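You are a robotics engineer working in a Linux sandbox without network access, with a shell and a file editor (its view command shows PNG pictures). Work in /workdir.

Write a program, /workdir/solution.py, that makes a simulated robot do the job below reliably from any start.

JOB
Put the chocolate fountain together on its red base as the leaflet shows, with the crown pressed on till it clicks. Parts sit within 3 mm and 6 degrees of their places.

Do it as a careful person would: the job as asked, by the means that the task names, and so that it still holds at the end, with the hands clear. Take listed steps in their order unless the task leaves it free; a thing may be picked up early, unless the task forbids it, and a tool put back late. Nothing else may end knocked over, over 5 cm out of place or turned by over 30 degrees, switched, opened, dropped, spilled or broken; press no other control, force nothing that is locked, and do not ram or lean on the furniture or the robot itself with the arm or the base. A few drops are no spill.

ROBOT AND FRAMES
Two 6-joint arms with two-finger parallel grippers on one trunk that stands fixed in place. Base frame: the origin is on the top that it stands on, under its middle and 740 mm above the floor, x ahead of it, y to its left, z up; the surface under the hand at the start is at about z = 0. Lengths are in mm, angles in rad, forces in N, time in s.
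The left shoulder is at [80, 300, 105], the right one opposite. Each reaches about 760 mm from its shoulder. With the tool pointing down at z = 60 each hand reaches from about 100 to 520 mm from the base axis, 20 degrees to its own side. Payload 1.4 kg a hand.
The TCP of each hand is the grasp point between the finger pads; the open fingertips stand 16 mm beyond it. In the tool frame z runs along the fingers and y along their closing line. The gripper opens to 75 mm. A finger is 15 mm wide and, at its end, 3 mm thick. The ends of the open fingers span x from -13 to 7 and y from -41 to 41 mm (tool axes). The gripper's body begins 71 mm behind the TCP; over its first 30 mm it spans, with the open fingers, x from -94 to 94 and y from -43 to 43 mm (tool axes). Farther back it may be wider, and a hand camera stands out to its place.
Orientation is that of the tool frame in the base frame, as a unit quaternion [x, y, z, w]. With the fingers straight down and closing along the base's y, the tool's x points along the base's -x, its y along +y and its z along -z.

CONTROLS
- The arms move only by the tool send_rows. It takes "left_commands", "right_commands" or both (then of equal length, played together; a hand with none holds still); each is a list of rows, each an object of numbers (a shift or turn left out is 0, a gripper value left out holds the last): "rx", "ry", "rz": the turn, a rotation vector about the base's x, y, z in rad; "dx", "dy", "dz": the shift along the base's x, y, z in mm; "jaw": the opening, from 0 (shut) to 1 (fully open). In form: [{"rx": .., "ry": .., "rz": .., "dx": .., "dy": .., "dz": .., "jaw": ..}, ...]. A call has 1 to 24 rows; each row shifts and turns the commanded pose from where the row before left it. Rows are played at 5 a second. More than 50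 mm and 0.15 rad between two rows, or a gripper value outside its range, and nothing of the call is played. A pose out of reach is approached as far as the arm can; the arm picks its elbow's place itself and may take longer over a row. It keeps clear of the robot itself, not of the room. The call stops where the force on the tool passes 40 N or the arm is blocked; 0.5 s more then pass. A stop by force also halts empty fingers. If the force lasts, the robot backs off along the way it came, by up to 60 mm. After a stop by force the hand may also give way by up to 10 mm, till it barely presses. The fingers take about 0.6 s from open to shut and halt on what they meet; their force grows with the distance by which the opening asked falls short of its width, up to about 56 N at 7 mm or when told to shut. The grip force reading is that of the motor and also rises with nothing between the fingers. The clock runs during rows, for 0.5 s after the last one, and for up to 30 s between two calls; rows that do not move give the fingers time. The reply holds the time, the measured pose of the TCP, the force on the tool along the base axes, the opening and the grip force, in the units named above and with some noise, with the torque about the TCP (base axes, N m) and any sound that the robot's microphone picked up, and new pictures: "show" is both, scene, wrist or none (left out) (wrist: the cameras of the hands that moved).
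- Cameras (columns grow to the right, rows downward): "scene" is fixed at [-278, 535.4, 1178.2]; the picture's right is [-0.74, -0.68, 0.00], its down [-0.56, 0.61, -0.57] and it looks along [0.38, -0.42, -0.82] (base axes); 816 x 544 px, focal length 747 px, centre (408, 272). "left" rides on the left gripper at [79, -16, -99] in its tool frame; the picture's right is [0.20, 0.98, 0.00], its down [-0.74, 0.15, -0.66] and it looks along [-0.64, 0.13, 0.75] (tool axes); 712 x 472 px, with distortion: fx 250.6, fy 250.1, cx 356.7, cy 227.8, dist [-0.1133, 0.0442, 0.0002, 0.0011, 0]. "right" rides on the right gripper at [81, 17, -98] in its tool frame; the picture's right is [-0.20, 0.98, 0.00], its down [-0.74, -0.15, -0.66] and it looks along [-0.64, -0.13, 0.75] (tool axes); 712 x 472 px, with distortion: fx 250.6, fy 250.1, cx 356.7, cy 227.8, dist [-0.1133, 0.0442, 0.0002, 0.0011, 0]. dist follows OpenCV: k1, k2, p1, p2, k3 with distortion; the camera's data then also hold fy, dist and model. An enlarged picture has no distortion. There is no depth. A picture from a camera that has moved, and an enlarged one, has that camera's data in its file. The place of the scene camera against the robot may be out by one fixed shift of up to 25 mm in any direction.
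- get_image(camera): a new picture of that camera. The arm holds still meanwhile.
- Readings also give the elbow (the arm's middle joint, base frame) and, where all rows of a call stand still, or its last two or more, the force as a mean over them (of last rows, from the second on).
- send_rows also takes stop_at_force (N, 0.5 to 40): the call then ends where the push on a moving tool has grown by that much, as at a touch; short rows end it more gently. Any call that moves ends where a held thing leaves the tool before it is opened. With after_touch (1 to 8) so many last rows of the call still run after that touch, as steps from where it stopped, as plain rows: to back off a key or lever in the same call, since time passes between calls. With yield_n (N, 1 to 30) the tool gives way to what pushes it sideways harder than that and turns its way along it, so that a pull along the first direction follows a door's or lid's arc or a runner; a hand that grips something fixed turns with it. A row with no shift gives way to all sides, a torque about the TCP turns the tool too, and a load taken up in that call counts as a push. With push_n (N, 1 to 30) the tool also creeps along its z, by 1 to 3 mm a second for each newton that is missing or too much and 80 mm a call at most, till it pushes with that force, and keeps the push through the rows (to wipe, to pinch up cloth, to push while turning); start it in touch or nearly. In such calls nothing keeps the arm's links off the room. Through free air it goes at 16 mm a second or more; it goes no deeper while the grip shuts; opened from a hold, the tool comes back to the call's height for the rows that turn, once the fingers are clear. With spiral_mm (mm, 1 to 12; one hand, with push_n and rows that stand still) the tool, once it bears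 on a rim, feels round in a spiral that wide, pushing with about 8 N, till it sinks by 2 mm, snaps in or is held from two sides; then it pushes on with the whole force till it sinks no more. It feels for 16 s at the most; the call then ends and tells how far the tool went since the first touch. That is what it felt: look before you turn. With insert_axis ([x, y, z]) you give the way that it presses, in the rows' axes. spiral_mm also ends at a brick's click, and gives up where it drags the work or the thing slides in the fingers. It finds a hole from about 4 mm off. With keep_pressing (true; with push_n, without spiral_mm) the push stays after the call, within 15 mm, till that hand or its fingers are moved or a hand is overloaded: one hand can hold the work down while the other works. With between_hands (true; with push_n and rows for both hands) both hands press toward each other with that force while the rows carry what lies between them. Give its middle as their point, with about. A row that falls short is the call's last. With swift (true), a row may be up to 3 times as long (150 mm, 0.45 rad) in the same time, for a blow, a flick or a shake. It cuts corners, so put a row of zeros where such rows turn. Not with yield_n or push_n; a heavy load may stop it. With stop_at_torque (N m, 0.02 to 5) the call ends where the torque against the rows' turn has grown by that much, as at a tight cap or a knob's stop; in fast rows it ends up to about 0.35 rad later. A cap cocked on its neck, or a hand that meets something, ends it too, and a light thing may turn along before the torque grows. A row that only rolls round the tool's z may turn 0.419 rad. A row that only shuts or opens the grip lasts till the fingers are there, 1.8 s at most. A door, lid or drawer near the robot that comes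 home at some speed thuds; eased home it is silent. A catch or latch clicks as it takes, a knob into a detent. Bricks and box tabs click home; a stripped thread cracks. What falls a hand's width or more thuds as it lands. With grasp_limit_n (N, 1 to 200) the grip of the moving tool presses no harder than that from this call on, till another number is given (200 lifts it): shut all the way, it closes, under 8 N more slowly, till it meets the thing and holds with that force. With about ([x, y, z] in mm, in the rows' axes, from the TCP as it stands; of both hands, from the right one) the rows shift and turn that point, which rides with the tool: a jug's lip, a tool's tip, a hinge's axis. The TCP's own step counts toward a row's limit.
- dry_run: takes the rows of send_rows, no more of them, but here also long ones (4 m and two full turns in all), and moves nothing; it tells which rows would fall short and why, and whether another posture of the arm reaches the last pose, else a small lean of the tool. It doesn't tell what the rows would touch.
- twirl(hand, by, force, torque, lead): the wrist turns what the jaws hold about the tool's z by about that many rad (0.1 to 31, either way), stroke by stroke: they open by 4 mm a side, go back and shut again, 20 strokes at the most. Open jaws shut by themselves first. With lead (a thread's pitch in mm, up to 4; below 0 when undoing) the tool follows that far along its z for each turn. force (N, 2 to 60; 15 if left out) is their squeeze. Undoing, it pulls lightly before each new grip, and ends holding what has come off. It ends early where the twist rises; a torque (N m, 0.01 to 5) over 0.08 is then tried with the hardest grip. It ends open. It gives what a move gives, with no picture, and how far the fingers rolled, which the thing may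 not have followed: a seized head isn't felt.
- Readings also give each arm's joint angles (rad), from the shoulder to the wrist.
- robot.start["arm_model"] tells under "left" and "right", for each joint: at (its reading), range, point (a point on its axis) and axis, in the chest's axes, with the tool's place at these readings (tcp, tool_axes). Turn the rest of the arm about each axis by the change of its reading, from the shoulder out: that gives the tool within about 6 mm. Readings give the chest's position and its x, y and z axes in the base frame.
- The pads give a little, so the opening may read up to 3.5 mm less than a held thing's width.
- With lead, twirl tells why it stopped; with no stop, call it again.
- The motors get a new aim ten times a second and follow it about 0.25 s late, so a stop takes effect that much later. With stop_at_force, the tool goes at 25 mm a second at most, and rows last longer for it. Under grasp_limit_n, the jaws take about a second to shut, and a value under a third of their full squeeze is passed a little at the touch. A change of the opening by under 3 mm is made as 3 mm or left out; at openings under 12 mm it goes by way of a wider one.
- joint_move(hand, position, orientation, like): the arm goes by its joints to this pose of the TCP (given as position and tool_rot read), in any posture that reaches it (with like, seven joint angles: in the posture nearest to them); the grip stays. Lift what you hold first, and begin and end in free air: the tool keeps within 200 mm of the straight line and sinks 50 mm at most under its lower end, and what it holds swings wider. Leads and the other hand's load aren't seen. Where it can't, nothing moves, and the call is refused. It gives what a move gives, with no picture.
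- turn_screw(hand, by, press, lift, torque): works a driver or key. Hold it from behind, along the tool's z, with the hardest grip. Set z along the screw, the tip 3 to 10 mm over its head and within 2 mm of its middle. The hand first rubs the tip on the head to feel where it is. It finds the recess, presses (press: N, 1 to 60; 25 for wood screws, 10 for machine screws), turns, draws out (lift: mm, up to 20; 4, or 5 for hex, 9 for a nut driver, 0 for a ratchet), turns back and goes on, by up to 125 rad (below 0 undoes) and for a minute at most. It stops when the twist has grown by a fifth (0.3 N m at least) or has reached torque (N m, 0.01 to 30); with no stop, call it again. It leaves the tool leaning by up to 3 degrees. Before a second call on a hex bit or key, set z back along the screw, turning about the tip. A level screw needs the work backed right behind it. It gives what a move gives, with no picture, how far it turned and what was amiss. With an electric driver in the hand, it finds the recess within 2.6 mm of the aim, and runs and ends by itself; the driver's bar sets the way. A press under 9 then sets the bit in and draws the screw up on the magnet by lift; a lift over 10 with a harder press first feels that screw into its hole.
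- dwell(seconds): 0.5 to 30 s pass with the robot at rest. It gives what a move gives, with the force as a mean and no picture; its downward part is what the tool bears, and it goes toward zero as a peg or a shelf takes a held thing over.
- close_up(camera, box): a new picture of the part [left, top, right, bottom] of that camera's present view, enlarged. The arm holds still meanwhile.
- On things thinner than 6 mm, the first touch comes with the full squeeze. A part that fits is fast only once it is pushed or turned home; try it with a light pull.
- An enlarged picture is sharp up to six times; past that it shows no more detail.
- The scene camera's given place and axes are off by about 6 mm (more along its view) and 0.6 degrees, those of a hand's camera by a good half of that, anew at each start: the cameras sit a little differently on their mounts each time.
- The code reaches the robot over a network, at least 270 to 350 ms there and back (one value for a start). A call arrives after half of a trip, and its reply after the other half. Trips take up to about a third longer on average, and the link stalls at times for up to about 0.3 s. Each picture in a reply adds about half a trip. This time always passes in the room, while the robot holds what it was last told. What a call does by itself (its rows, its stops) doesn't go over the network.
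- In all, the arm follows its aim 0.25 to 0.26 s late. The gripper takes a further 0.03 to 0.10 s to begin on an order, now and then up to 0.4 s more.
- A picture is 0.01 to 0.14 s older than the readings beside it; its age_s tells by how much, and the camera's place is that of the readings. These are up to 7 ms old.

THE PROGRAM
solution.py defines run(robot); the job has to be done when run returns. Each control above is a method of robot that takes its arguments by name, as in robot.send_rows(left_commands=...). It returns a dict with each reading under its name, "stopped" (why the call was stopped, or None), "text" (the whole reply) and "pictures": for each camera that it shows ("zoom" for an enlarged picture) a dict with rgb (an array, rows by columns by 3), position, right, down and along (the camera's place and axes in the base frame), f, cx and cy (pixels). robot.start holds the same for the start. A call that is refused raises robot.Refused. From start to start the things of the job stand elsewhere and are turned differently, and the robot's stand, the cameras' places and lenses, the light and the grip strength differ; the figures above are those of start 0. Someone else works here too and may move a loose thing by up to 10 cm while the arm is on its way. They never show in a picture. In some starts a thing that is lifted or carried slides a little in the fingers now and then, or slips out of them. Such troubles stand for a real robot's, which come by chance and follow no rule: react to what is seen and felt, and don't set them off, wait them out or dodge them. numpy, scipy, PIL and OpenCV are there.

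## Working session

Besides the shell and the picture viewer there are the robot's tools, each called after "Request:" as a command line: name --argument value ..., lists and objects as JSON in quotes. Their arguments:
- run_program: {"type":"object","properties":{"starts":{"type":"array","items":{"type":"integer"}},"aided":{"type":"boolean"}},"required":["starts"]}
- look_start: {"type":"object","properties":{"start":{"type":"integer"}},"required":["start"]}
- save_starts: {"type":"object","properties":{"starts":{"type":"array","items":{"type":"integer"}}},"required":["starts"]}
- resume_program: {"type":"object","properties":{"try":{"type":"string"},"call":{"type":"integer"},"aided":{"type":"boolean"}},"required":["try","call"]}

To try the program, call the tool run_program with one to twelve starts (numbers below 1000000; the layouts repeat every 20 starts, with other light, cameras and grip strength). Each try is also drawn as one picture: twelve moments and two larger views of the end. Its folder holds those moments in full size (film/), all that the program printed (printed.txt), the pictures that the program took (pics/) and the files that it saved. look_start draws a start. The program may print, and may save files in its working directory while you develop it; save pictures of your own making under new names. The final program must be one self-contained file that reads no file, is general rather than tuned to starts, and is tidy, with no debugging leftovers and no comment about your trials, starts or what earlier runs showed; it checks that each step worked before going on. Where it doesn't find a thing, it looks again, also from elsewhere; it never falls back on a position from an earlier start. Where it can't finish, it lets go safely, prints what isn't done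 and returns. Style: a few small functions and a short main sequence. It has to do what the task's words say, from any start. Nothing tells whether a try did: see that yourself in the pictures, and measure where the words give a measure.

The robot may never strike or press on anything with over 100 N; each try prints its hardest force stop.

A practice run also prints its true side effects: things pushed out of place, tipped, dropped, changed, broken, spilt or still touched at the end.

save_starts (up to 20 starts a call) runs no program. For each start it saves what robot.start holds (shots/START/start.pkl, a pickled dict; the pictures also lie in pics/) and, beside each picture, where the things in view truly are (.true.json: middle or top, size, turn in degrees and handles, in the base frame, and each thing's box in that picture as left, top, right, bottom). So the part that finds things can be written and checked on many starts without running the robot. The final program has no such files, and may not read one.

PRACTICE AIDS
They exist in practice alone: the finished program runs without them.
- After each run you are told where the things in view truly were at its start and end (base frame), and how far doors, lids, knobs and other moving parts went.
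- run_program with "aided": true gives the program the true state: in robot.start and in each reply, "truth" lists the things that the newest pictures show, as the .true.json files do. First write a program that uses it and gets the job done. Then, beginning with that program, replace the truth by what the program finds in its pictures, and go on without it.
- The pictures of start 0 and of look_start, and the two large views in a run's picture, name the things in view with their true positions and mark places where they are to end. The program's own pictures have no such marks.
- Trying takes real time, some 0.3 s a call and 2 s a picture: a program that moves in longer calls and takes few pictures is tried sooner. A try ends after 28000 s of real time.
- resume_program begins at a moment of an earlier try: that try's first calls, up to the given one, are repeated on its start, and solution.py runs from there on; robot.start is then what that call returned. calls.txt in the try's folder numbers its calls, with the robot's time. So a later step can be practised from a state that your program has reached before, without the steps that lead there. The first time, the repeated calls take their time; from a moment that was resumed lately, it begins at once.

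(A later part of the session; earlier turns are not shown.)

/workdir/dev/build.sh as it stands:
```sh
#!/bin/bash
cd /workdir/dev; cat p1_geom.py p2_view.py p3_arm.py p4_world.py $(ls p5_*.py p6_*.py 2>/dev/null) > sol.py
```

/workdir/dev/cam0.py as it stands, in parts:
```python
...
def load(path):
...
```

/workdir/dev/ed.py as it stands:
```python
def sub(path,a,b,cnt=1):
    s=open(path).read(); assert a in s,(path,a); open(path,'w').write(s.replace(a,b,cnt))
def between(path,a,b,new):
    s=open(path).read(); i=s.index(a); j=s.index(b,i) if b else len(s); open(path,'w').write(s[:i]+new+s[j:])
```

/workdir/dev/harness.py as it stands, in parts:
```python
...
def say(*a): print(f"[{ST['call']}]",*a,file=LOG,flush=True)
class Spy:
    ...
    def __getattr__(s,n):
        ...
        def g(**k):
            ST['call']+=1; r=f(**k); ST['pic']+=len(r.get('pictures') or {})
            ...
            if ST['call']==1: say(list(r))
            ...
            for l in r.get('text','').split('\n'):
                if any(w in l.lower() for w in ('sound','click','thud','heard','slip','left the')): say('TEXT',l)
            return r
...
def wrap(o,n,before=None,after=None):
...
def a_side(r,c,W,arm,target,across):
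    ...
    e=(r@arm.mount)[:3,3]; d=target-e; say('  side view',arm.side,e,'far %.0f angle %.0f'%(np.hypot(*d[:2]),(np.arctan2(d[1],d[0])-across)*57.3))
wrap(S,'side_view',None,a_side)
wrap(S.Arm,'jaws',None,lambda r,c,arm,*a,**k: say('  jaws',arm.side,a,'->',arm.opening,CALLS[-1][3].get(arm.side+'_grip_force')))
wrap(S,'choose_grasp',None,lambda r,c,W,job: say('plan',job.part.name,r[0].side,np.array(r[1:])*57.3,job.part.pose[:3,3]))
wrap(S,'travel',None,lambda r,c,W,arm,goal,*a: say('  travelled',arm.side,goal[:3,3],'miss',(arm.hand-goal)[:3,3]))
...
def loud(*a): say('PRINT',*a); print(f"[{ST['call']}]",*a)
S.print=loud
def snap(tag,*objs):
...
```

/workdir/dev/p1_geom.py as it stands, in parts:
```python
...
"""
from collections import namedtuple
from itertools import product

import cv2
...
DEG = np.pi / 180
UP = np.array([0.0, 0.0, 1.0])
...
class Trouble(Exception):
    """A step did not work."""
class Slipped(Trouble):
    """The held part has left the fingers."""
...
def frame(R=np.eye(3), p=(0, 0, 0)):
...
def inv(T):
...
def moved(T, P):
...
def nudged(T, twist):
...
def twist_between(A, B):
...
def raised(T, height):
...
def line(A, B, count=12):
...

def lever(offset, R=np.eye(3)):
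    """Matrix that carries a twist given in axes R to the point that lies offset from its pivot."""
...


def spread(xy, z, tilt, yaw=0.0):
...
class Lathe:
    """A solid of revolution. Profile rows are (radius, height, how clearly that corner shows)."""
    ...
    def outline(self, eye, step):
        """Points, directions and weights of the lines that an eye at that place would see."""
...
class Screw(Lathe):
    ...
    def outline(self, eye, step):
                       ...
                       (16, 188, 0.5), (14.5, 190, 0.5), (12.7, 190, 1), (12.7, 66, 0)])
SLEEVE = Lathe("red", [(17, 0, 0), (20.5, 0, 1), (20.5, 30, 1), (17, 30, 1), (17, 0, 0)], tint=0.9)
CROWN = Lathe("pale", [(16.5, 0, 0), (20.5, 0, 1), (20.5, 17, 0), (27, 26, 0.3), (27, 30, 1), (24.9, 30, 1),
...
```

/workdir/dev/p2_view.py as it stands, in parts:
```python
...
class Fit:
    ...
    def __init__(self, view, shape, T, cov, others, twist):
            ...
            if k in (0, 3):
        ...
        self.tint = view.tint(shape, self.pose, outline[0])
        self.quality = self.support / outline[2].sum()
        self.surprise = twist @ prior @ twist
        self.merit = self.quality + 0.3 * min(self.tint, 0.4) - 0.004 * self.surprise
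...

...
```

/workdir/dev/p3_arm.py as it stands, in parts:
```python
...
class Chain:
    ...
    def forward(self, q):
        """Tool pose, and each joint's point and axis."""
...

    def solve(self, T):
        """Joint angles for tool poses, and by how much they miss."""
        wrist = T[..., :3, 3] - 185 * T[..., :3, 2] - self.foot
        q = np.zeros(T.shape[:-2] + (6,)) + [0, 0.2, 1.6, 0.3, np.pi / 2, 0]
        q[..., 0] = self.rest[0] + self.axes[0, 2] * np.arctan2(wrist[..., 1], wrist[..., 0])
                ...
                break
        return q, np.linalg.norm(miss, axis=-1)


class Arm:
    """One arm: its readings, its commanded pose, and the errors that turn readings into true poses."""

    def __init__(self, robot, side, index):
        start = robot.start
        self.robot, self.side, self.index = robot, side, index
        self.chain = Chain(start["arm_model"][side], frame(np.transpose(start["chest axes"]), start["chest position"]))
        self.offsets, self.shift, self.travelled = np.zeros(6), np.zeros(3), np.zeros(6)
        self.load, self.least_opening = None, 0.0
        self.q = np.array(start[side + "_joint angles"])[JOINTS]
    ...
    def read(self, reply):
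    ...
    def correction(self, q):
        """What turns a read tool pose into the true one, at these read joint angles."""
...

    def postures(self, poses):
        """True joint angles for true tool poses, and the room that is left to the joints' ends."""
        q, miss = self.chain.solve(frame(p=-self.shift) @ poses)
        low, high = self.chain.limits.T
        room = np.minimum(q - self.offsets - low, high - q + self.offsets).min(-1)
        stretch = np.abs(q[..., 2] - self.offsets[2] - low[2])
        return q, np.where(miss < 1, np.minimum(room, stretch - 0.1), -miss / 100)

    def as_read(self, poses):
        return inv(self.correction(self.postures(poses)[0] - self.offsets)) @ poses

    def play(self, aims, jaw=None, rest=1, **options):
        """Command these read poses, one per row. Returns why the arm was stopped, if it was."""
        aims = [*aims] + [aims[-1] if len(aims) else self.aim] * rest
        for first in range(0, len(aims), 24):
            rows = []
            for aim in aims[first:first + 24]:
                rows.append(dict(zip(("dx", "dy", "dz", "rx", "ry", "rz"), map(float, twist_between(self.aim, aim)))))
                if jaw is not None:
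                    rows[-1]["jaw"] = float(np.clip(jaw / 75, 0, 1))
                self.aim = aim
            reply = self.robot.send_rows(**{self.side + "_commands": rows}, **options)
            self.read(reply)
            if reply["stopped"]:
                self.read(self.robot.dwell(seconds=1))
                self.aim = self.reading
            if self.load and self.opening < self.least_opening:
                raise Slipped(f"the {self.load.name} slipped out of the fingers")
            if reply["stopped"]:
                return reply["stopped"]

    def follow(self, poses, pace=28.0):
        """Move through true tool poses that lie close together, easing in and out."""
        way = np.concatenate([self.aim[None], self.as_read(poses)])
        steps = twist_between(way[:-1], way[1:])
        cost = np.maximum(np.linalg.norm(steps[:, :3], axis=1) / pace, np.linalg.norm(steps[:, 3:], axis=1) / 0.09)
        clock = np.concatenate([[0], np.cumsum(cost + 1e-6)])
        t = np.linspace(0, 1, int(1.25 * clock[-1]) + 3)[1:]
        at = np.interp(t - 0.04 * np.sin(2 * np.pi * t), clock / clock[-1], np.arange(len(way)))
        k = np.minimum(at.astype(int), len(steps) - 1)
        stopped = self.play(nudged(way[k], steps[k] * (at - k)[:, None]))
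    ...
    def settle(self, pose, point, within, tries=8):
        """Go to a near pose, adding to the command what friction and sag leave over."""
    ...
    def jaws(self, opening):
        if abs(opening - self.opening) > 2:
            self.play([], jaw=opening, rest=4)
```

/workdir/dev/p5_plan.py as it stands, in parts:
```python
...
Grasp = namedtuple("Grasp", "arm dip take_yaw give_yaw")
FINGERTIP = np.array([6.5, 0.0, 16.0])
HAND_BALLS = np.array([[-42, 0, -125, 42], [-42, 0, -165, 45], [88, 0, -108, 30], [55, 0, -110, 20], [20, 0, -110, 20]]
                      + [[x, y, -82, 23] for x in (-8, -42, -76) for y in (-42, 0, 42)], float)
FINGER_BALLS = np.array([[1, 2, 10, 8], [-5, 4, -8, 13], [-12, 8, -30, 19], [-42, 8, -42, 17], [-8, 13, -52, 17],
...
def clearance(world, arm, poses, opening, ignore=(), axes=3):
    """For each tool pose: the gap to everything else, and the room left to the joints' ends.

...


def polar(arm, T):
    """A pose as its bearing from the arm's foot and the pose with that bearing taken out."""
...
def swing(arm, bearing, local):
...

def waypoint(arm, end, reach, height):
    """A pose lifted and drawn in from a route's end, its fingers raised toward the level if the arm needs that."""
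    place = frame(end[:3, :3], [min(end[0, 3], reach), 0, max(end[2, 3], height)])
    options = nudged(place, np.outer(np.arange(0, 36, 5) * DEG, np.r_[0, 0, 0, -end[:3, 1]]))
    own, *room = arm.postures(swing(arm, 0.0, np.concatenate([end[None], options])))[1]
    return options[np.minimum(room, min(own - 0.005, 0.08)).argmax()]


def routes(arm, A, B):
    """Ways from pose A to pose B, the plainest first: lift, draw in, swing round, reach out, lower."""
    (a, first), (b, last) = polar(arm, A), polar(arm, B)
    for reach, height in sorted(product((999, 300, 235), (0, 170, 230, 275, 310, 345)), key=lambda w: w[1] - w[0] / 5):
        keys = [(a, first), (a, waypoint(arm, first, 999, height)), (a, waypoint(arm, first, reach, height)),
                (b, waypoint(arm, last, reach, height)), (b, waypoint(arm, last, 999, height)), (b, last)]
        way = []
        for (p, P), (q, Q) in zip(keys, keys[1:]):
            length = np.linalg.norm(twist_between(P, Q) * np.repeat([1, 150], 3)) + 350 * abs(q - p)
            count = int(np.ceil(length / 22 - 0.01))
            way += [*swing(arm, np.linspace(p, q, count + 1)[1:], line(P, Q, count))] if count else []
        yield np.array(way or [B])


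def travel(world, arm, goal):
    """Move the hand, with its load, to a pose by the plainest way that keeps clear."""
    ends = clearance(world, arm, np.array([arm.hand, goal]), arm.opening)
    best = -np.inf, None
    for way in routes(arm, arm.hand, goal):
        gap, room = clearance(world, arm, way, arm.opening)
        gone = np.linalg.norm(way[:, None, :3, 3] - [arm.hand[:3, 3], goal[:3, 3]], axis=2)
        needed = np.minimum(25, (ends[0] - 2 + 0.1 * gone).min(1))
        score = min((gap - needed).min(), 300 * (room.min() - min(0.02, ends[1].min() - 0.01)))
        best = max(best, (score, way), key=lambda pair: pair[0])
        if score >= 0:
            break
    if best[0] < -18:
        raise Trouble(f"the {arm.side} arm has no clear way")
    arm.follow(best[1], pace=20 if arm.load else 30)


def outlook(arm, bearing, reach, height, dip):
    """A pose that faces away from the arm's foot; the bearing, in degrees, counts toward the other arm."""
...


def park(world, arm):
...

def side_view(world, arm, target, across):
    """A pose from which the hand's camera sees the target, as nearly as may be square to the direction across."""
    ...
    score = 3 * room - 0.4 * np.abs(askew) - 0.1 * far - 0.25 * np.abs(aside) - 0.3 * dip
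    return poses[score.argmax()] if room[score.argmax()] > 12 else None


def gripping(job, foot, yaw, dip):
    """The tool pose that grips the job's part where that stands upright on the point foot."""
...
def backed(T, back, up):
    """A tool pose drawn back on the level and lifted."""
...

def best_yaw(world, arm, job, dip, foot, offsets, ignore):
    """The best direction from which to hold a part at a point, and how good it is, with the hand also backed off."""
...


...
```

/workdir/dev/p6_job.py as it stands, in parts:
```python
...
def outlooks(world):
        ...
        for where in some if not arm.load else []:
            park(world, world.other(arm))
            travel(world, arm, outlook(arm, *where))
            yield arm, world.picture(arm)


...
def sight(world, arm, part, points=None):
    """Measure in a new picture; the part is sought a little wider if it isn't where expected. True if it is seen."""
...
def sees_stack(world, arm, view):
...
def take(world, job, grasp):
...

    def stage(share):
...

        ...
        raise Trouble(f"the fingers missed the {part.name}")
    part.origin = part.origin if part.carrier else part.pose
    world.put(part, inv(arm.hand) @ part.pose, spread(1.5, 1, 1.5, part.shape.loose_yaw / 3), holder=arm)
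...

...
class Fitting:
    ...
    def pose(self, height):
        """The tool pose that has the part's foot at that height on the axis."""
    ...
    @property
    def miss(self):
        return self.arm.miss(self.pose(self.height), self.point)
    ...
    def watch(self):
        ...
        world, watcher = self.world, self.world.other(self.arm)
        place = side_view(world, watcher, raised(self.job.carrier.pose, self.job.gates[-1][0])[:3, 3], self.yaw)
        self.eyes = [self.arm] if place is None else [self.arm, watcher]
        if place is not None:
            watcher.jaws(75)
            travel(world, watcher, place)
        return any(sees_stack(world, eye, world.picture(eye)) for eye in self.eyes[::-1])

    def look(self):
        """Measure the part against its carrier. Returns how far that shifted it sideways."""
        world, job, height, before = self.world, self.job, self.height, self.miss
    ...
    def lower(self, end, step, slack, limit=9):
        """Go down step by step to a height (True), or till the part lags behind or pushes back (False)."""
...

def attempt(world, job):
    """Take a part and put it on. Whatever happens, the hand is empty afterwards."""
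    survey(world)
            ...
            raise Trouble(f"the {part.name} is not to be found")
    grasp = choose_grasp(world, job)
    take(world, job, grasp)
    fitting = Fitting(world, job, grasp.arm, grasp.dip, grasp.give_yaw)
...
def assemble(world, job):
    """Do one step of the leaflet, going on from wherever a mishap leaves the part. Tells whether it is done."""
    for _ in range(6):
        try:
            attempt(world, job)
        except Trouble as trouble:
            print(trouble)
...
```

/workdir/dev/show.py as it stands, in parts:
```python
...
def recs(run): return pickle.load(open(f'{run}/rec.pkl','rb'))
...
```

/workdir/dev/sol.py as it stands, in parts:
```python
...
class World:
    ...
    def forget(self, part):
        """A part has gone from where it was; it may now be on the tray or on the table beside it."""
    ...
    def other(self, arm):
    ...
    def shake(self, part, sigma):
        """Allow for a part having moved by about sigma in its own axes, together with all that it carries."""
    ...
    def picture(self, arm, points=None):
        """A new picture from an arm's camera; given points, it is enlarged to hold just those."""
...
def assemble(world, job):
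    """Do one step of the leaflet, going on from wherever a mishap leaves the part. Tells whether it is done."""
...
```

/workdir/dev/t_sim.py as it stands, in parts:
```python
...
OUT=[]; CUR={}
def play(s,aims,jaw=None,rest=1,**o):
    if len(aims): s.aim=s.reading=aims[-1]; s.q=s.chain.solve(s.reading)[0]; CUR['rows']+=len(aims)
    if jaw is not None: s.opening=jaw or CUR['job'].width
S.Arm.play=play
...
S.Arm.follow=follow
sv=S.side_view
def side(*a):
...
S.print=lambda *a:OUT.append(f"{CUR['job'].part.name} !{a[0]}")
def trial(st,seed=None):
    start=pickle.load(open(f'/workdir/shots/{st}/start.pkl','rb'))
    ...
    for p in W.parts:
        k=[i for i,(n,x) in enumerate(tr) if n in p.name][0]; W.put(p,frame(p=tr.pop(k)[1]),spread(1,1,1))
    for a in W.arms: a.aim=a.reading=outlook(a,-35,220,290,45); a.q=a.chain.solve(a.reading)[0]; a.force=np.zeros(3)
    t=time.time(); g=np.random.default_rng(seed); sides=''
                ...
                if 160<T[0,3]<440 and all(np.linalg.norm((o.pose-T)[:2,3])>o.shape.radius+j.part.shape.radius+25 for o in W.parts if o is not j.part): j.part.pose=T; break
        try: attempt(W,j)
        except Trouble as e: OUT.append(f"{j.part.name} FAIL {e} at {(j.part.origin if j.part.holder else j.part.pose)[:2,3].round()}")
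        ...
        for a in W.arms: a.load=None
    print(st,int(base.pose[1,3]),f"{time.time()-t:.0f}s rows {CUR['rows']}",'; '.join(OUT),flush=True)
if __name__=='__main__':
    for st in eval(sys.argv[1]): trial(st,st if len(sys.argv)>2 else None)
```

```bash
cd /workdir/dev; python3 - <<'E'
from show import *
for run in sorted(glob.glob('/workdir/runs/01[45]*')):
    R,C=recs(run); n=0
    for i,c in enumerate(C):
        if c[3].get('stopped') and 'blocked' in c[3]['stopped']:
            n+=1; s='left' if 'left_commands' in c[2] else 'right'
            if n<3:
                print(run[-3:],c[0],len(c[2][s+'_commands']),c[3]['stopped'][:200])
                for d in (C[i-1],c,C[i+1]): print('   ',d[1],*[d[3].get(k) for k in ('time',s+'_position',s+'_wrist_force',s+'_moment',s+'_joint angles',s+'_elbow')])
                print('   ',np.array([[r[k] for k in ('dx','dy','dz','rx','ry','rz')] for r in c[2][s+'_commands'][-4:]]).round(3).tolist())
E
ls ../runs/015_start115/film
```

```text
115 38 24 stopped in row 24 (right hand): the arm was blocked; the commanded pose is now the measured one
    close_up None None None None None None
    send_rows 97.9 [165.6, -19.5, 235.8] [1.0, 0.2, -0.5] [0.01, 0.02, -0.03] [1.461, -0.543, 0.0, 2.098, 0.618, 2.145, 0.469] [47.0, -416.0, 330.9]
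    dwell 99.7 [165.5, -19.5, 235.8] [0.7, 0.7, 0.5] [0.0, -0.01, 0.03] [1.461, -0.543, 0.0, 2.096, 0.618, 2.145, 0.469] [47.0, -416.0, 330.9]
    [[-14.02, 10.468, -2.723, 0.006, -0.0, 0.043], [-13.97, 9.206, -2.591, 0.005, 0.0, 0.04], [-14.124, 8.204, -2.518, 0.005, 0.0, 0.039], [0.0, 0.0, 0.0, 0.0, 0.0, 0.0]]
115 66 23 stopped in row 23 (right hand): the arm was blocked; the commanded pose is now the measured one
    close_up None None None None None None
    send_rows 158.5 [165.6, -20.5, 237.0] [0.0, -0.1, 0.3] [-0.04, -0.04, -0.03] [1.463, -0.543, 0.0, 2.093, 0.625, 2.154, 0.469] [47.2, -416.0, 330.9]
    dwell 160.3 [165.6, -20.5, 237.0] [0.4, -0.6, 0.7] [-0.03, 0.02, 0.01] [1.463, -0.543, 0.0, 2.093, 0.625, 2.154, 0.469] [47.2, -416.0, 330.9]
    [[-14.464, 11.045, -2.882, 0.005, -0.001, 0.046], [-14.389, 9.672, -2.731, 0.004, -0.0, 0.043], [-14.541, 8.592, -2.646, 0.004, -0.0, 0.042], [0.0, 0.0, 0.0, 0.0, 0.0, 0.0]]
00_0s.png
01_29s.png
02_49s.png
03_78s.png
04_105s.png
05_125s.png
06_160s.png
07_192s.png
08_245s.png
09_309s.png
10_367s.png
11_448s.png
```

```bash
cd /workdir/dev; mkdir -p old/v4; cp p*.py old/v4/; python3 - <<'E'
from ed import *
sub('p1_geom.py','SLEEVE = Lathe("red", [(17, 0, 0), (20.5, 0, 1), (20.5, 30, 1), (17, 30, 1), (17, 0, 0)], tint=0.9)',
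 'SLEEVE = Lathe("red", [(16.4, 0, 0), (19.9, 0, 0), (20.6, 0.7, 0.3), (20.6, 30, 1), (16.4, 30, 1), (16.4, 0, 0)], tint=0.9)')
sub('p1_geom.py','from collections import namedtuple\n','from collections import namedtuple\nfrom contextlib import suppress\n')
sub('p1_geom.py','''def lever(''','''def from_segment(P, a, b):
    """Distances of points from the stretch between a and b."""
    a, d = a[..., None, :], (b - a)[..., None, :]
    share = np.clip(((P - a) * d).sum(-1) / (d * d).sum(-1), 0, 1)
    return np.linalg.norm(P - a - share[..., None] * d, axis=-1)


def lever(''')
sub('p2_view.py','''        self.quality = self.support / outline[2].sum()
''','''        self.quality = self.support / outline[2].sum() + 0.1 * (shape.colour == "red" and self.tint > 0.85)
''')
sub('p3_arm.py','''        return q, np.linalg.norm(miss, axis=-1)
''','''        return q, np.linalg.norm(miss, axis=-1)

    def room(self, q):
        """How far postures are from the joints' ends and, with 200 mm counting as 1, the hand from its own arm."""
        T, points, _ = self.forward(q)
        hand = moved(T, np.array([[81, -16 * np.sign(self.foot[1]), -113], [-12, 51, -76], [-12, -51, -76]]))
        own = [(self.foot + [0, -85, 10], self.foot + [0, 85, 10], 72), (self.foot, self.points[0], 88),
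               (points[..., 1, :], points[..., 2, :], 70)]
        gap = np.min([from_segment(hand, a, b).min(-1) - radius for a, b, radius in own], 0)
        low, high = self.limits.T
        return np.min([gap / 200, (q - low - [0, 0, 0.1, 0, 0, 0]).min(-1), (high - q).min(-1)], 0)
''')
between('p3_arm.py','    def postures(','    def miss(','''    def postures(self, poses):
        """True joint angles for true tool poses, and the room that the arm has left there."""
        q, miss = self.chain.solve(frame(p=-self.shift) @ poses)
        return q, np.where(miss < 1, self.chain.room(q - self.offsets), -miss / 100)

    def as_read(self, poses):
        return inv(self.correction(self.postures(poses)[0] - self.offsets)) @ poses

    def commands(self, aims, **jaw):
        """The rows that lead from the present command through these read poses."""
        steps = twist_between(np.array([self.aim, *aims[:-1]]), np.array(aims)).tolist()
        return {self.side + "_commands": [dict(zip(("dx", "dy", "dz", "rx", "ry", "rz"), step), **jaw) for step in steps]}

    def reaches(self, poses):
        """Whether the robot itself finds a way of true tool poses to be within reach."""
        some = poses[np.linspace(0, len(poses) - 1, 24).round().astype(int)]
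        return "fall short" not in self.robot.dry_run(**self.commands(self.as_read(some)))["text"]

    def play(self, aims, rest=1, **jaw):
        """Command these read poses, one per row. Returns why the arm stopped early, if it did."""
        aims = [*aims] + [aims[-1] if len(aims) else self.aim] * rest
        for first in range(0, len(aims), 24):
            batch = aims[first:first + 24]
            reply = self.robot.send_rows(**self.commands(batch, **jaw))
            stopped = reply["stopped"] or ("out of reach" if "out of reach" in reply["text"] else None)
            self.read(reply)
            if stopped:
                self.read(self.robot.dwell(seconds=1))
            self.aim = self.reading if stopped else batch[-1]
            if self.load and self.opening < self.least_opening:
                raise Slipped(f"the {self.load.name} slipped out of the fingers")
            if stopped:
                return stopped

    def follow(self, poses, pace=28.0):
        """Move through true tool poses that lie close together, easing in and out."""
        way = np.concatenate([self.aim[None], self.as_read(poses)])
        steps = twist_between(way[:-1], way[1:])
        cost = np.maximum(np.linalg.norm(steps[:, :3], axis=1) / pace, np.linalg.norm(steps[:, 3:], axis=1) / 0.09)
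        clock = np.concatenate([[0], np.cumsum(cost + 1e-6)])
        t = np.linspace(0, 1, int(1.25 * clock[-1]) + 3)[1:]
        at = np.interp(t - 0.04 * np.sin(2 * np.pi * t), clock / clock[-1], np.arange(len(way)))
        k = np.minimum(at.astype(int), len(steps) - 1)
        return self.play(nudged(way[k], steps[k] * (at - k)[:, None]))

''')
sub('p3_arm.py','self.play([], jaw=opening, rest=4)','self.play([], rest=4, jaw=opening / 75)')

sub('p5_plan.py','''HAND_BALLS = np.array([[-42, 0, -125, 42], [-42, 0, -165, 45], [88, 0, -108, 30], [55, 0, -110, 20], [20, 0, -110, 20]]
''','''# The gripper's body, its camera, and the camera's line of sight to the fingertips.
HAND_BALLS = np.array([[-42, 0, -125, 42], [-42, 0, -165, 45], [88, 0, -108, 30], [55, 0, -110, 20], [20, 0, -110, 20], [42, 0, -50, 0]]
''')
sub('p5_plan.py','''and the room left to the joints' ends.''','''and the room that the arm has left.''')
between('p5_plan.py','def waypoint(','def outlook(','''def waypoint(arm, end, reach, height):
    """A route's end lifted and brought within a range of reach, its fingers raised toward the level if the arm needs that."""
    place = frame(end[:3, :3], [np.clip(end[0, 3], *reach), 0, max(end[2, 3], height)])
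    options = nudged(place, np.outer(np.arange(0, 36, 5) * DEG, np.r_[0, 0, 0, -end[:3, 1]]))
    own, *room = arm.postures(swing(arm, 0.0, np.concatenate([end[None], options])))[1]
    return options[np.minimum(room, min(own - 0.005, 0.08)).argmax()]


def routes(arm, A, B):
    """Ways from pose A to pose B, the plainest first: lift, draw in, swing round, reach out, lower."""
    (a, first), (b, last) = polar(arm, A), polar(arm, B)
    reaches = {(0, 999): 0, (0, 300): 140, (270, 320): 150, (0, 235): 155}
    for reach, height in sorted(product(reaches, (0, 170, 230, 275, 310, 345)), key=lambda way: reaches[way[0]] + way[1]):
        lift = min(height, 265 if reach[0] else 999)
        keys = [(a, first), (a, waypoint(arm, first, (0, 999), lift)), (a, waypoint(arm, first, reach, height)),
                (b, waypoint(arm, last, reach, height)), (b, waypoint(arm, last, (0, 999), lift)), (b, last)]
        way = []
        for (p, P), (q, Q) in zip(keys, keys[1:]):
            length = np.linalg.norm(twist_between(P, Q) * np.repeat([1, 150], 3)) + 350 * abs(q - p)
            count = int(np.ceil(length / 22 - 0.01))
            way += [*swing(arm, np.linspace(p, q, count + 1)[1:], line(P, Q, count))] if count else []
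        yield np.array(way or [B])


def travel(world, arm, goal):
    """Move the hand, with its load, to a pose by the plainest way that keeps clear."""
    ends = clearance(world, arm, np.array([arm.hand, goal]), arm.opening)
    best, chosen = -18, None
    for way in routes(arm, arm.hand, goal):
        gap, room = clearance(world, arm, way, arm.opening)
        gone = np.linalg.norm(way[:, None, :3, 3] - [arm.hand[:3, 3], goal[:3, 3]], axis=2)
        needed = np.minimum(25, (ends[0] - 2 + 0.1 * gone).min(1))
        score = min((gap - needed).min(), 300 * (room.min() - min(0.02, ends[1].min() - 0.01)))
        if score > best and arm.reaches(way):
            best, chosen = score, way
        if best >= 0:
            break
    if chosen is None:
        raise Trouble(f"the {arm.side} arm has no clear way")
    stopped = arm.follow(chosen, pace=20 if arm.load else 30)
    if stopped and np.linalg.norm((goal - arm.hand)[:3, 3]) > 25:
        raise Trouble(f"the {arm.side} arm did not get there: {stopped}")


''')
between('p5_plan.py','def side_view(','    options =','''def side_views(world, arm, target, across):
    """A few poses from which the hand's camera sees the target, as nearly as may be square to the direction across."""
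''')
sub('p5_plan.py','''    return poses[score.argmax()] if room[score.argmax()] > 12 else None
''','''    usable = room > 12
    for _ in range(3):
        if usable.any():
            best = np.where(usable, score, -np.inf).argmax()
            usable &= np.linalg.norm(eyes - eyes[best], axis=1) > 50
            yield poses[best]
''')
between('p5_plan.py','def best_yaw(',None,'''def best_yaw(world, arm, job, dip, foot, offsets, ignore, shunned):
    """How good the best direction is from which to hold a part at a point, with the hand also backed off, and which."""
    aside = np.arange(-50, 51, 10) * DEG
    yaws = np.arctan2(*(foot - arm.chain.foot)[1::-1]) + aside
    poses = np.array([backed(gripping(job, foot, yaws, dip), *offset) for offset in offsets])
    gap, room = clearance(world, arm, poses.reshape(-1, 4, 4), job.opening, [*ignore, world.other(arm)])
    room = np.minimum(gap, 200 * room).reshape(len(offsets), -1).min(0)
    distrust = np.minimum(sum(1.5 + 3 * np.exp(-((yaws - yaw) / 0.25) ** 2) for yaw in shunned), 12)
    score = np.where(room < -4, -np.inf, np.interp(room, [-4, 14, 25], [-4, 14, 18])) - 6 * np.abs(aside) - distrust
    return score.max(), yaws[score.argmax()]


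def choose_grasp(world, job, tried):
    """The arm, the dip and the directions for taking and placing a part that leave the most room and differ from those tried."""
    plans, carrier, stack = [], job.carrier.pose[:3, 3], world.stack()
    beside = stack if job.part.carrier else [job.part]
    for arm, (rank, dip) in product(world.arms, enumerate(np.array(job.dips) * DEG)):
        own = [grasp for grasp in tried if grasp.arm is arm]
        take = best_yaw(world, arm, job, dip, job.part.pose[:3, 3], [(0, 0), job.standoff, (0, 60)], beside,
                        [grasp.take_yaw for grasp in own])
        give = best_yaw(world, arm, job, dip, carrier + job.seat * UP, [(0, 0), (60, 0), (0, job.hover - job.seat)], stack,
                        [grasp.give_yaw for grasp in own])
        span = sum(np.linalg.norm((p - arm.chain.foot)[:2]) for p in (carrier, job.part.pose[:3, 3]))
        grasp = Grasp(arm, dip, take[1], take[1] if job.part.carrier else give[1])
        plans.append((min(take[0], give[0]) - 3 * rank - span / 100, grasp))
    score, grasp = max(plans, key=lambda plan: plan[0])
    if score == -np.inf:
        raise Trouble(f"no room to take the {job.part.name}")
    return grasp
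''')

sub('p6_job.py','''            park(world, world.other(arm))
            travel(world, arm, outlook(arm, *where))
            yield arm, world.picture(arm)
''','''            with suppress(Trouble):
                park(world, world.other(arm))
                travel(world, arm, outlook(arm, *where))
            yield arm, world.picture(arm)
''')
between('p6_job.py','    park(world, world.other(arm))\n    arm.jaws(job.opening)','    part.origin =','''    def give_up(why):
        arm.jaws(job.opening)
        arm.follow(line(arm.hand, retreat))
        raise Trouble(why)

    park(world, world.other(arm))
    arm.jaws(job.opening)
    travel(world, arm, stage(1))
    for share in (1, 0.4, 0):
        arm.settle(stage(share), FINGERTIP, 4 if share else 1.5, tries=3)
        world.shake(part, spread(1.5, 0.1, 0.1, 0.1))
        retreat = stage(1)
        if not sight(world, arm, part, None if share == 1 else span(part, 0, job.grip + 30)):
            world.forget(part)
            give_up(f"the {part.name} is not where it was")
    arm.settle(stage(0), FINGERTIP, 0.8)
    if np.linalg.norm(arm.miss(stage(0), FINGERTIP)[:3]) > 5:
        give_up(f"the hand does not get to the {part.name}")
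    arm.jaws(0)
    if abs(arm.opening - job.width) > 7:
        give_up(f"the fingers missed the {part.name}")
''')
between('p6_job.py','        place = side_view(','        return any(sees_stack(world, eye','''        self.eyes = [self.arm]
        watcher.jaws(75)
        for place in side_views(world, watcher, raised(self.job.carrier.pose, self.job.gates[-1][0])[:3, 3], self.yaw):
            with suppress(Trouble):
                travel(world, watcher, place)
                self.eyes.append(watcher)
                break
''')
sub('p6_job.py','''def attempt(world, job):
    """Take a part and put it on.''','''def attempt(world, job, tried):
    """Take a part and put it on.''')
sub('p6_job.py','''    grasp = choose_grasp(world, job)
''','''    grasp = choose_grasp(world, job, tried)
    tried.append(grasp)
''')
sub('p6_job.py','''    for _ in range(6):
        try:
            attempt(world, job)
''','''    tried = []
    for _ in range(6):
        try:
            attempt(world, job, tried)
''')
sub('harness.py',"wrap(S,'side_view',None,a_side)","""_sv=S.side_views
def side_views(W,arm,target,across):
    n=0
    for r in _sv(W,arm,target,across): n+=1; a_side(r,None,W,arm,target,across); yield r
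    say('  NO side view',n)
S.side_views=side_views
wrap(S.Arm,'reaches',None,lambda r,c,arm,poses: None if r else say('PRINT dry run refuses',arm.side,poses[-1][:3,3],CALLS[-1][3]['text'][:200].split('(',1)[-1]))""")
sub('harness.py',"lambda r,c,W,job: say('plan'","lambda r,c,W,job,*a: say('plan'")
sub('harness.py',"('sound','click',","('out of reach','sound','click',")
sub('t_sim.py',"def play(s,aims,jaw=None,rest=1,**o):","S.Arm.reaches=lambda s,p:s.postures(p)[1].min()>-0.02\ndef play(s,aims,rest=1,jaw=None):")
sub('t_sim.py',"s.opening=jaw or","s.opening=jaw*75 or")
between('t_sim.py','sv=S.side_view','S.print=','''sv=S.side_views
def side(*a):
    n=0
    for r in sv(*a):
        if n: OUT.append(CUR['job'].part.name+' next SIDE')
        n+=1; yield r
    OUT.append(CUR['job'].part.name+' NO SIDE')
S.side_views=side
cg=S.choose_grasp
def choose(W,j,t):
    g=cg(W,j,t); PL.append(f"{g.arm.side[0]}{g.dip/DEG:.0f}/{g.take_yaw/DEG:.0f}"); return g
S.choose_grasp=choose; PL=[]
''')
sub('t_sim.py',"attempt(W,j)","attempt(W,j,[])")
sub('t_sim.py',"def trial(st,seed=None):","def trial(st,seed=None,noise=None):\n    PL.clear(); ng=np.random.default_rng(noise); shift=np.r_[ng.normal(size=2)*[9,4],0]*(noise is not None)")
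sub('t_sim.py',"frame(p=tr.pop(k)[1])","frame(p=tr.pop(k)[1]+shift)")
sub('t_sim.py',"    for a in W.arms: a.aim","    for a in W.arms if noise is not None else []: a.offsets=ng.normal(size=6)*np.array([.7,1.3,1.3,2.5,2.5,2.5])*DEG*0.8; a.shift=ng.normal(size=3)*3\n    for a in W.arms: a.aim")
sub('t_sim.py',"a.aim=a.reading=outlook(a,-35,220,290,45)","a.aim=a.reading=a.as_read(outlook(a,-35,220,290,45)[None])[0]")
sub('t_sim.py',"""rows {CUR['rows']}",""","""rows {CUR['rows']}",' '.join(PL),'|',""")
sub('t_sim.py',"trial(st,st if len(sys.argv)>2 else None)","trial(st%20,st if 'm' in sys.argv[2:] else None,st if 'n' in sys.argv[2:] else None)")
E
bash build.sh; (python3 t_sim.py "range(100,110)" n > /tmp/a.txt 2>&1 &  python3 t_sim.py "range(110,120)" n > /tmp/b.txt 2>&1; wait); cat /tmp/a.txt /tmp/b.txt
```

```text
0 -48 8s rows 1255 l42/-7 r36/32 r29/46 r33/22 r37/-12 r37/-35 r41/-24 l37/38 l47/53 | 
1 -58 7s rows 1285 l42/-28 r36/30 r29/44 r33/-60 r37/-13 r37/-38 r41/-25 l37/35 l47/49 | 
2 208 8s rows 1429 l42/27 r36/30 l29/-8 l33/-45 l37/-82 l37/-45 l41/-56 l37/44 l52/56 | 
3 -55 7s rows 1279 l42/-20 r36/31 r29/44 r33/23 r37/-12 r37/-28 r41/-24 l37/41 l42/48 | 
4 -47 6s rows 1255 l42/-21 r36/22 r29/46 r33/24 r37/-11 r37/-26 r41/-23 l37/41 l47/54 | 
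5 154 8s rows 1402 l42/36 r36/34 l29/-4 l33/-48 l37/-86 l37/-40 l41/-59 l37/38 l52/52 | 
6 -48 6s rows 1272 l42/-12 r36/22 r29/45 r33/24 r37/-11 r37/-26 r41/-23 l37/40 l42/56 | 
7 142 7s rows 1346 l42/30 r36/32 r29/41 l33/-48 l37/-86 r37/50 l41/-60 l37/38 l52/52 | 
8 100 7s rows 1247 l42/7 r36/25 r29/45 r33/-18 l37/-76 r37/42 r41/2 l37/41 l52/41 | 
9 -45 7s rows 1297 l42/-25 r36/23 r29/46 r33/-55 r37/-11 r37/55 r41/-23 l37/38 l47/53 | 
10 -49 7s rows 1303 l42/3 r36/22 r29/45 r33/-57 r37/-11 r37/-26 r41/-23 l37/35 l47/53 | 
11 -53 7s rows 1277 l42/-30 r36/31 r29/45 r33/-58 r37/-12 r37/-27 r41/-24 l37/34 l47/47 | 
12 -46 8s rows 1297 l42/-4 r36/33 r29/47 r33/-58 r37/-11 r37/-34 r41/-24 l37/41 l47/56 | 
13 202 8s rows 1437 l42/28 r36/29 l29/-8 l33/-45 l37/-81 l37/-45 l41/-56 l37/45 l52/56 | 
14 -49 7s rows 1269 l42/-20 r36/32 r29/46 r33/-58 r37/-12 r37/-35 r41/-24 l37/35 l47/48 | 
15 92 7s rows 1251 l42/22 r36/25 r29/45 r33/51 l37/-78 r37/53 r41/1 l37/39 l47/61 | 
16 -49 8s rows 1289 l42/-23 r36/22 r29/46 r33/-58 r37/-12 r37/-35 r41/-24 l37/41 l47/56 | 
17 153 10s rows 249 l42/39 r36/34 r29/43 l33/-48 l37/-86 r37/52 l41/-59 l37/45 l47/58 | tower FAIL the left arm has no clear way at [375.  -9.]; large tier FAIL the left arm has no clear way at [ 260. -199.]; first sleeve FAIL the left arm has no clear way at [ 375. -161.]; middle tier FAIL the left arm has no clear way at [258. -46.]; second sleeve FAIL the left arm has no clear way at [ 375. -234.]; small tier FAIL the left arm has no clear way at [355. 593.]; crown FAIL the left arm has no clear way at [240. 592.]
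18 151 8s rows 1352 l42/37 r36/34 r29/43 l33/-49 l37/-86 r37/52 l41/-60 l37/38 l47/52 | 
19 -42 7s rows 1285 l42/-25 r36/33 r29/47 r33/-56 r37/-11 r37/-33 r41/-23 l37/39 l47/53 | 
```

```bash
cd /workdir/dev; python3 - <<'E'
import t_sim; from t_sim import *
np.set_printoptions(precision=2,suppress=True,linewidth=200)
tr=S.travel
def travel(W,arm,goal):
    try: tr(W,arm,goal)
    except Trouble:
        print(arm.side,arm.hand[:3,3],arm.q*57.3,goal[:3,3],clearance(W,arm,np.array([arm.hand,goal]),arm.opening))
        for way in routes(arm,arm.hand,goal):
            gap,room=clearance(W,arm,way,arm.opening); k=gap.argmin(); j=room.argmin()
            print(len(way),'gap',round(gap.min()),k,way[k,:3,3],'room',round(room.min(),2),j,way[j,:3,3],arm.postures(way[j][None])[0]*57.3)
        raise SystemExit
S.travel=travel
trial(17,None,117)
E
```

```text
left [162.47 230.05 212.94] [173.01   2.21   7.89  88.01 171.06 118.01] [240.21 426.29 290.  ] (array([35.53, 59.  ]), array([-6.09,  0.28]))
26 gap 39 0 [168.75 232.96 215.9 ] room -6.02 2 [181.13 240.09 221.83] [[173.01  -0.63  13.51  88.01 173.48 118.01]]
26 gap 39 0 [168.75 232.96 215.9 ] room -6.02 2 [181.13 240.09 221.83] [[173.01  -0.63  13.51  88.01 173.48 118.01]]
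34 gap -33 6 [282.89 147.72 212.94] room 0.15 0 [179.67 218.29 212.94] [[ 51.68 -60.57 124.66  64.59 109.38  15.52]]
26 gap 39 0 [168.75 232.96 215.9 ] room -6.02 2 [181.13 240.09 221.83] [[173.01  -0.63  13.51  88.01 173.48 118.01]]
26 gap 39 0 [168.75 232.96 215.9 ] room -6.02 2 [181.13 240.09 221.83] [[173.01  -0.63  13.51  88.01 173.48 118.01]]
26 gap 53 0 [162.47 230.05 230.  ] room -6.02 2 [175.48 236.59 234.8 ] [[173.01  -8.47  32.56  87.48 172.9  118.01]]
27 gap 56 0 [162.47 230.05 233.63] room -5.8 0 [162.47 230.05 233.63] [[173.01  -7.3   19.27  88.01 174.37 118.01]]
30 gap 55 0 [162.47 230.05 232.35] room -5.72 1 [162.47 230.05 251.76] [[173.01 -13.95  35.14  88.01 174.02 118.01]]
26 gap 39 0 [168.75 232.96 215.9 ] room -6.02 2 [181.13 240.09 221.83] [[173.01  -0.63  13.51  88.01 173.48 118.01]]
34 gap -33 6 [282.89 147.72 212.94] room 0.15 0 [179.67 218.29 212.94] [[ 51.68 -60.57 124.66  64.59 109.38  15.52]]
26 gap 39 0 [168.75 232.96 215.9 ] room -6.02 2 [181.13 240.09 221.83] [[173.01  -0.63  13.51  88.01 173.48 118.01]]
33 gap 58 0 [162.47 230.05 234.95] room -5.83 1 [162.47 230.05 256.96] [[173.01 -10.5   27.79  88.01 175.49 118.01]]
26 gap 53 0 [162.47 230.05 230.  ] room -6.02 2 [175.48 236.59 234.8 ] [[173.01  -8.47  32.56  87.48 172.9  118.01]]
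34 gap -29 6 [265.69 159.48 230.  ] room -5.58 0 [162.47 230.05 230.  ] [[173.01   1.68   7.38  88.01 173.61 118.01]]
26 gap 53 0 [162.47 230.05 230.  ] room -6.02 2 [175.48 236.59 234.8 ] [[173.01  -8.47  32.56  87.48 172.9  118.01]]
27 gap 56 0 [162.47 230.05 233.63] room -5.8 0 [162.47 230.05 233.63] [[173.01  -7.3   19.27  88.01 174.37 118.01]]
34 gap -29 9 [282.89 147.72 275.  ] room -5.59 0 [162.47 230.05 230.29] [[173.01   3.57   7.25  88.01 172.14 118.01]]
27 gap 56 0 [162.47 230.05 233.63] room -5.8 0 [162.47 230.05 233.63] [[173.01  -7.3   19.27  88.01 174.37 118.01]]
30 gap 55 0 [162.47 230.05 232.35] room -5.72 1 [162.47 230.05 251.76] [[173.01 -13.95  35.14  88.01 174.02 118.01]]
34 gap -15 8 [265.69 159.48 303.57] room -5.59 0 [162.47 230.05 230.29] [[173.01   3.57   7.25  88.01 172.14 118.01]]
30 gap 55 0 [162.47 230.05 232.35] room -5.72 1 [162.47 230.05 251.76] [[173.01 -13.95  35.14  88.01 174.02 118.01]]
33 gap 58 0 [162.47 230.05 234.95] room -5.83 1 [162.47 230.05 256.96] [[173.01 -10.5   27.79  88.01 175.49 118.01]]
36 gap -3 8 [252.78 168.3  325.  ] room -5.59 0 [162.47 230.05 230.29] [[173.01   3.57   7.25  88.01 172.14 118.01]]
33 gap 58 0 [162.47 230.05 234.95] room -5.83 1 [162.47 230.05 256.96] [[173.01 -10.5   27.79  88.01 175.49 118.01]]
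```

```bash
cd /workdir/dev; python3 - <<'E'
from ed import *
sub('p3_arm.py','''        low, high = self.limits.T
        return np.min([gap / 200,''','''        gap = np.minimum(gap, np.linalg.norm(self.wrist(T), axis=-1) - 40)
        low, high = self.limits.T
        return np.min([gap / 200,''')
sub('p3_arm.py','''    def solve(self, T):
        """Joint angles for tool poses, and by how much they miss."""
        wrist = T[..., :3, 3] - 185 * T[..., :3, 2] - self.foot
''','''    def wrist(self, T):
        """Where the wrist is from the first joint's axis, on which the arm's bearing would be undefined."""
        return (T[..., :3, 3] - 185 * T[..., :3, 2] - self.foot)[..., :2]

    def solve(self, T):
        """Joint angles for tool poses, and by how much they miss."""
        wrist = self.wrist(T)
''')
E
bash build.sh; (python3 t_sim.py "range(117,150)" n > /tmp/a.txt 2>&1 &  python3 t_sim.py "range(150,180)" n > /tmp/b.txt 2>&1; wait); cat /tmp/a.txt /tmp/b.txt | grep -v '| $' | cut -c1-330; cat /tmp/a.txt /tmp/b.txt | wc -l
```

```text
17 153 9s rows 1381 l42/39 r36/34 r29/43 l33/-48 l37/-86 r37/52 l41/-59 l37/45 l47/58 | auger next SIDE
7 142 8s rows 1338 l42/41 r36/34 r29/43 l33/-50 l37/-78 r37/53 r41/10 l37/40 l52/55 | auger next SIDE
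17 147 9s rows 1398 l42/48 r36/34 r29/43 l33/-49 l37/-77 r37/52 l41/-60 l37/45 l47/59 | auger next SIDE
18 147 8s rows 1320 l42/47 r36/35 r29/43 l33/-50 l37/-77 r37/53 r41/11 l37/39 l52/53 | auger next SIDE
5 150 9s rows 1380 l42/46 r36/35 r29/44 l33/-50 l37/-77 r37/54 l41/-61 l37/39 l47/53 | auger next SIDE
7 152 8s rows 1386 l42/43 r36/35 r29/44 l33/-50 l37/-87 r37/54 l41/-61 l37/41 l52/56 | auger next SIDE
11 -54 8s rows 1250 l42/-2 r36/31 r29/46 r33/-61 r37/-13 r37/64 r41/-26 l37/34 r42/75 | crown FAIL the right arm has no clear way at [222. 320.]
17 145 8s rows 1369 l42/37 r36/33 r29/42 l33/-48 l37/-76 r37/51 l41/-60 l37/44 l47/57 | auger next SIDE
18 151 8s rows 1394 l42/25 r36/32 l29/-3 l33/-46 l37/-84 l37/-48 l41/-58 l37/36 l47/48 | tower/take/l gap 25@40/41 room -0.01
0 -48 8s rows 1227 r42/54 r36/22 r29/46 r33/22 r37/-12 r37/56 r41/-24 l37/38 r37/75 | crown FAIL the right arm has no clear way at [233. 342.]
18 147 8s rows 1371 l42/36 r36/33 r29/42 l33/-48 l37/-86 r37/51 l41/-60 l37/37 l47/51 | auger next SIDE
63
```

```bash
cd /workdir/dev; python3 - <<'E'
import t_sim; from t_sim import *
np.set_printoptions(precision=0,suppress=True,linewidth=200)
cg=S.choose_grasp
def choose(W,job,t):
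    if job.part.name=='crown':
        arm=W.arms[0]; aside=np.arange(-80,81,10)*DEG; print(job.part.pose[:3,3],arm.offsets*57.3)
        for foot,offs,ig in ((job.part.pose[:3,3],[(0,0),job.standoff,(0,60)],[job.part]),(job.carrier.pose[:3,3]+job.seat*UP,[(0,0),(60,0),(0,job.hover-job.seat)],W.stack())):
          print(aside/DEG)
          for dip in (57,52,47,42,37):
            yaws=np.arctan2(*(foot-arm.chain.foot)[1::-1])+aside
            poses=np.array([backed(gripping(job,foot,yaws,dip*DEG),*o) for o in offs])
            gap,room=clearance(W,arm,poses.reshape(-1,4,4),job.opening,[*ig,W.other(arm)])
            print(dip,gap.reshape(3,-1).min(0),(200*room).reshape(3,-1).min(0).clip(-99))
    return cg(W,job,t)
S.choose_grasp=choose
L=open('/tmp/a.txt').read().split('\n')+open('/tmp/b.txt').read().split('\n')[:]
L=[l for l in L if l]
for k,l in enumerate(L):
    if 'crown FAIL' in l: trial((117+k)%20,None,117+k)
E
```

```text
[222. 320.   5.] [-1.  1. -2.  2.  0. -0.]
[-80. -70. -60. -50. -40. -30. -20. -10.   0.  10.  20.  30.  40.  50.  60.  70.  80.]
57 [ 39.  35.  30.  28.  20.  -3. -26. -46. -55. -46. -26.  -3.  20.  28.  30.  35.  39.] [  9.  14.  13.  14.   7. -15. -34. -47. -46. -32. -12.  10.  20.  15.  13.  14.  14.]
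52 [ 38.  34.  28.  24.  21.  -3. -27. -49. -60. -49. -27.  -3.  21.  24.  28.  34.  38.] [-25.  12.  10.  10.   4. -18. -40. -56. -55. -38. -16.   8.  14.  10.   9.  12. -11.]
47 [ 38.  33.  25.  20.  17.  -3. -29. -51. -63. -51. -29.  -3.  17.  20.  25.  33.  38.] [-53. -19.   8.   3.  -8. -18. -41. -60. -60. -41. -17.   7.  10.   6.   7.  -5. -38.]
42 [ 39.  32.  24.  16.  12.  -3. -28. -52. -66. -52. -28.  -3.  12.  16.  24.  32.  39.] [-93. -46. -15.  -6. -20. -25. -41. -62. -62. -41. -17.  -1.   6.   3.   5. -34. -75.]
37 [ 39.  32.  23.  13.   8.  -3. -29. -56. -67. -56. -29.  -3.   8.  13.  23.  32.  39.] [-99. -85. -42. -14. -30. -37. -41. -62. -99. -41. -22.  -9.  -1.  -0. -35. -69. -99.]
[-80. -70. -60. -50. -40. -30. -20. -10.   0.  10.  20.  30.  40.  50.  60.  70.  80.]
57 [59. 59. 59. 59. 59. 59. 59. 59. 59. 59. 59. 36. 15. 10. 23. 48. 50.] [-99. -99. -99. -99. -99. -99. -99. -86. -81. -86. -99. -99. -99. -99. -99. -99. -99.]
52 [59. 59. 59. 59. 59. 59. 59. 59. 59. 59. 59. 33. 11.  5. 19. 39. 40.] [-99. -99. -99. -99. -99. -67. -99. -85. -99. -99. -99. -65. -99. -99. -99. -99. -99.]
47 [59. 59. 59. 59. 59. 59. 59. 59. 59. 59. 59. 30.  7.  1. 16. 29. 30.] [-99. -99. -99. -99. -99. -41.  26.  40.  45.  41.  27. -33. -45. -99. -99. -99. -99.]
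42 [59. 59. 59. 59. 59. 59. 59. 59. 59. 59. 59. 29.  5. -1. 14. 18. 20.] [-99. -99. -99. -99.  -8.  44.  67.  79.  84.  80.  68.  45.   7. -99. -99. -99. -99.]
37 [59. 59. 59. 59. 59. 59. 59. 59. 59. 59. 58. 28.  4. -2.  8.  8. 11.] [-99. -99. -99. -77.  45.  80. 102. 113. 117. 114. 102.  81.  47. -62. -99. -99. -99.]
11 -54 7s rows 1250 l42/-2 r36/31 r29/46 r33/-61 r37/-13 r37/64 r41/-26 l37/34 r42/75 | crown FAIL the right arm has no clear way at [222. 320.]
[233. 342.   5.] [-1.  0. -0. -5.  3. -0.]
[-80. -70. -60. -50. -40. -30. -20. -10.   0.  10.  20.  30.  40.  50.  60.  70.  80.]
57 [ 53.  49.  44.  43.  29.   6. -16. -33. -41. -33. -16.   6.  29.  43.  44.  49.  53.] [ -4.  10.  16.  18.  -3. -24. -43. -56. -46. -27.  -6.  15.  18.  13.  12.   9.  -5.]
52 [ 52.  48.  42.  38.  29.   5. -19. -37. -45. -37. -19.   5.  29.  38.  42.  48.  52.] [-14.   1.  13.  10.  -6. -28. -47. -58. -51. -34. -13.  10.  12.   9.   8.   0. -14.]
47 [ 52.  47.  39.  34.  29.   4. -24. -40. -49. -40. -24.   4.  29.  34.  39.  47.  52.] [-22. -10.   7.  -1.  -9. -32. -53. -67. -59. -39. -17.   7.   8.   5.   6. -10. -24.]
42 [ 53.  47.  37.  30.  26.   4. -24. -47. -52. -47. -24.   4.  26.  30.  37.  47.  53.] [-61. -16.  -5. -11. -19. -33. -55. -70. -62. -41. -19.   3.   5.   2.  -5. -16. -63.]
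37 [ 53.  46.  36.  27.  22.   4. -24. -53. -59. -53. -24.   4.  22.  27.  36.  46.  53.] [-99. -49.  -6. -19. -29. -35. -57. -72. -63. -43. -21.  -6.   1.  -1.  -8. -51. -99.]
[-80. -70. -60. -50. -40. -30. -20. -10.   0.  10.  20.  30.  40.  50.  60.  70.  80.]
57 [59. 59. 59. 59. 59. 59. 59. 59. 59. 59. 59. 40. 19. 14. 26. 50. 56.] [-99. -99. -99. -99. -99. -99. -99. -84. -79. -85. -99. -99. -99. -99. -99. -99. -99.]
52 [59. 59. 59. 59. 59. 59. 59. 59. 59. 59. 59. 37. 15.  9. 22. 44. 45.] [-99. -99. -99. -99. -99. -63. -20. -99. -86. -89. -95. -66. -99. -99. -99. -99. -99.]
47 [59. 59. 59. 59. 59. 59. 59. 59. 59. 59. 59. 35. 12.  6. 19. 34. 35.] [-99. -99. -99. -99. -99. -29.   5.  19.  23.  18.   3. -41. -55. -99. -99. -99. -99.]
42 [59. 59. 59. 59. 59. 59. 59. 59. 59. 59. 59. 33. 10.  3. 17. 23. 25.] [-99. -99. -99. -99. -15.  24.  46.  58.  62.  57.  45.  22.  -7. -99. -99. -99. -99.]
37 [59. 59. 59. 59. 59. 59. 59. 59. 59. 59. 59. 32.  8.  2. 13. 13. 16.] [-99. -99. -99. -55.  26.  60.  81.  92.  95.  91.  80.  58.  23. -79. -99. -99. -99.]
0 -48 6s rows 1227 r42/54 r36/22 r29/46 r33/22 r37/-12 r37/56 r41/-24 l37/38 r37/75 | crown FAIL the right arm has no clear way at [233. 342.]
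```

```bash
cd /workdir/dev; python3 - <<'E'
from ed import *
sub('p5_plan.py','np.minimum(gap, 200 * room).reshape','np.minimum(gap, 200 * room + 3).reshape')
sub('p5_plan.py','- span / 100','- span / 50')
sub('p5_plan.py','np.arange(-50, 51, 10)','np.arange(-60, 61, 10)')
sub('t_sim.py',"""        try: attempt(W,j,[])
        except Trouble as e: OUT.append(f"{j.part.name} FAIL {e} at {(j.part.origin if j.part.holder else j.part.pose)[:2,3].round()}")
""","""        at=j.part.pose[:2,3].round(); S.survey=lambda W:None
        if not assemble(W,j): OUT[:]=[*dict.fromkeys(OUT),f"{j.part.name} FAIL at {at}"]
""")
E
bash build.sh; (python3 t_sim.py "range(117,150)" n > /tmp/a.txt 2>&1 &  python3 t_sim.py "range(150,180)" n m > /tmp/b.txt 2>&1; wait); cat /tmp/a.txt | grep -v '| $' | grep -v '| auger next SIDE$' | cut -c1-330; echo; cat /tmp/b.txt | grep -v '| $' | grep -v '| auger next SIDE$' | sed 's/rows.*|//' | cut -c1-330; cat /tmp/a.txt /tmp/b.txt | wc -l
```

```text
5 139 9s rows 1290 l42/44 r36/34 r29/43 r33/66 l37/-78 l37/-44 r41/10 l37/38 l47/44 | large tier next SIDE

10 -46 8s  basin/approach/l gap 5@0/26 room 0.28
13 201 11s  basin/approach/l gap -18@0/19 room 0.34; tower !the left arm has no clear way; tower !the left arm has no clear way; tower !the left arm has no clear way; first sleeve/take/l gap 8@20/41 room 0.08
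15 94 8s  basin/approach/l gap 6@0/19 room 0.45; middle tier next SIDE; crown/approach/l gap 21@0/38 room -0.00
16 -49 7s  small tier/approach/l gap 5@0/37 room 0.25
18 151 7s  basin/approach/l gap -12@0/17 room 0.41
19 -54 11s  large tier !the left arm has no clear way; large tier FAIL at [ 183. -389.]
0 -48 7s  large tier !no room to take the large tier; large tier FAIL at [ 193. -392.]
2 198 9s  basin/approach/l gap -7@0/25 room 0.38; first sleeve !the left arm has no clear way; small tier/approach/l gap 5@0/37 room 0.32
3 -46 10s  large tier !the left arm has no clear way; large tier FAIL at [ 190. -362.]
6 -46 8s  middle tier/approach/l gap 7@4/36 room 0.45
8 102 8s  small tier/approach/l gap 5@0/38 room 0.41
11 -49 9s  crown/approach/r gap 8@4/44 room 0.09
14 -47 11s  large tier !the left arm has no clear way; large tier FAIL at [ 186. -359.]
63
```

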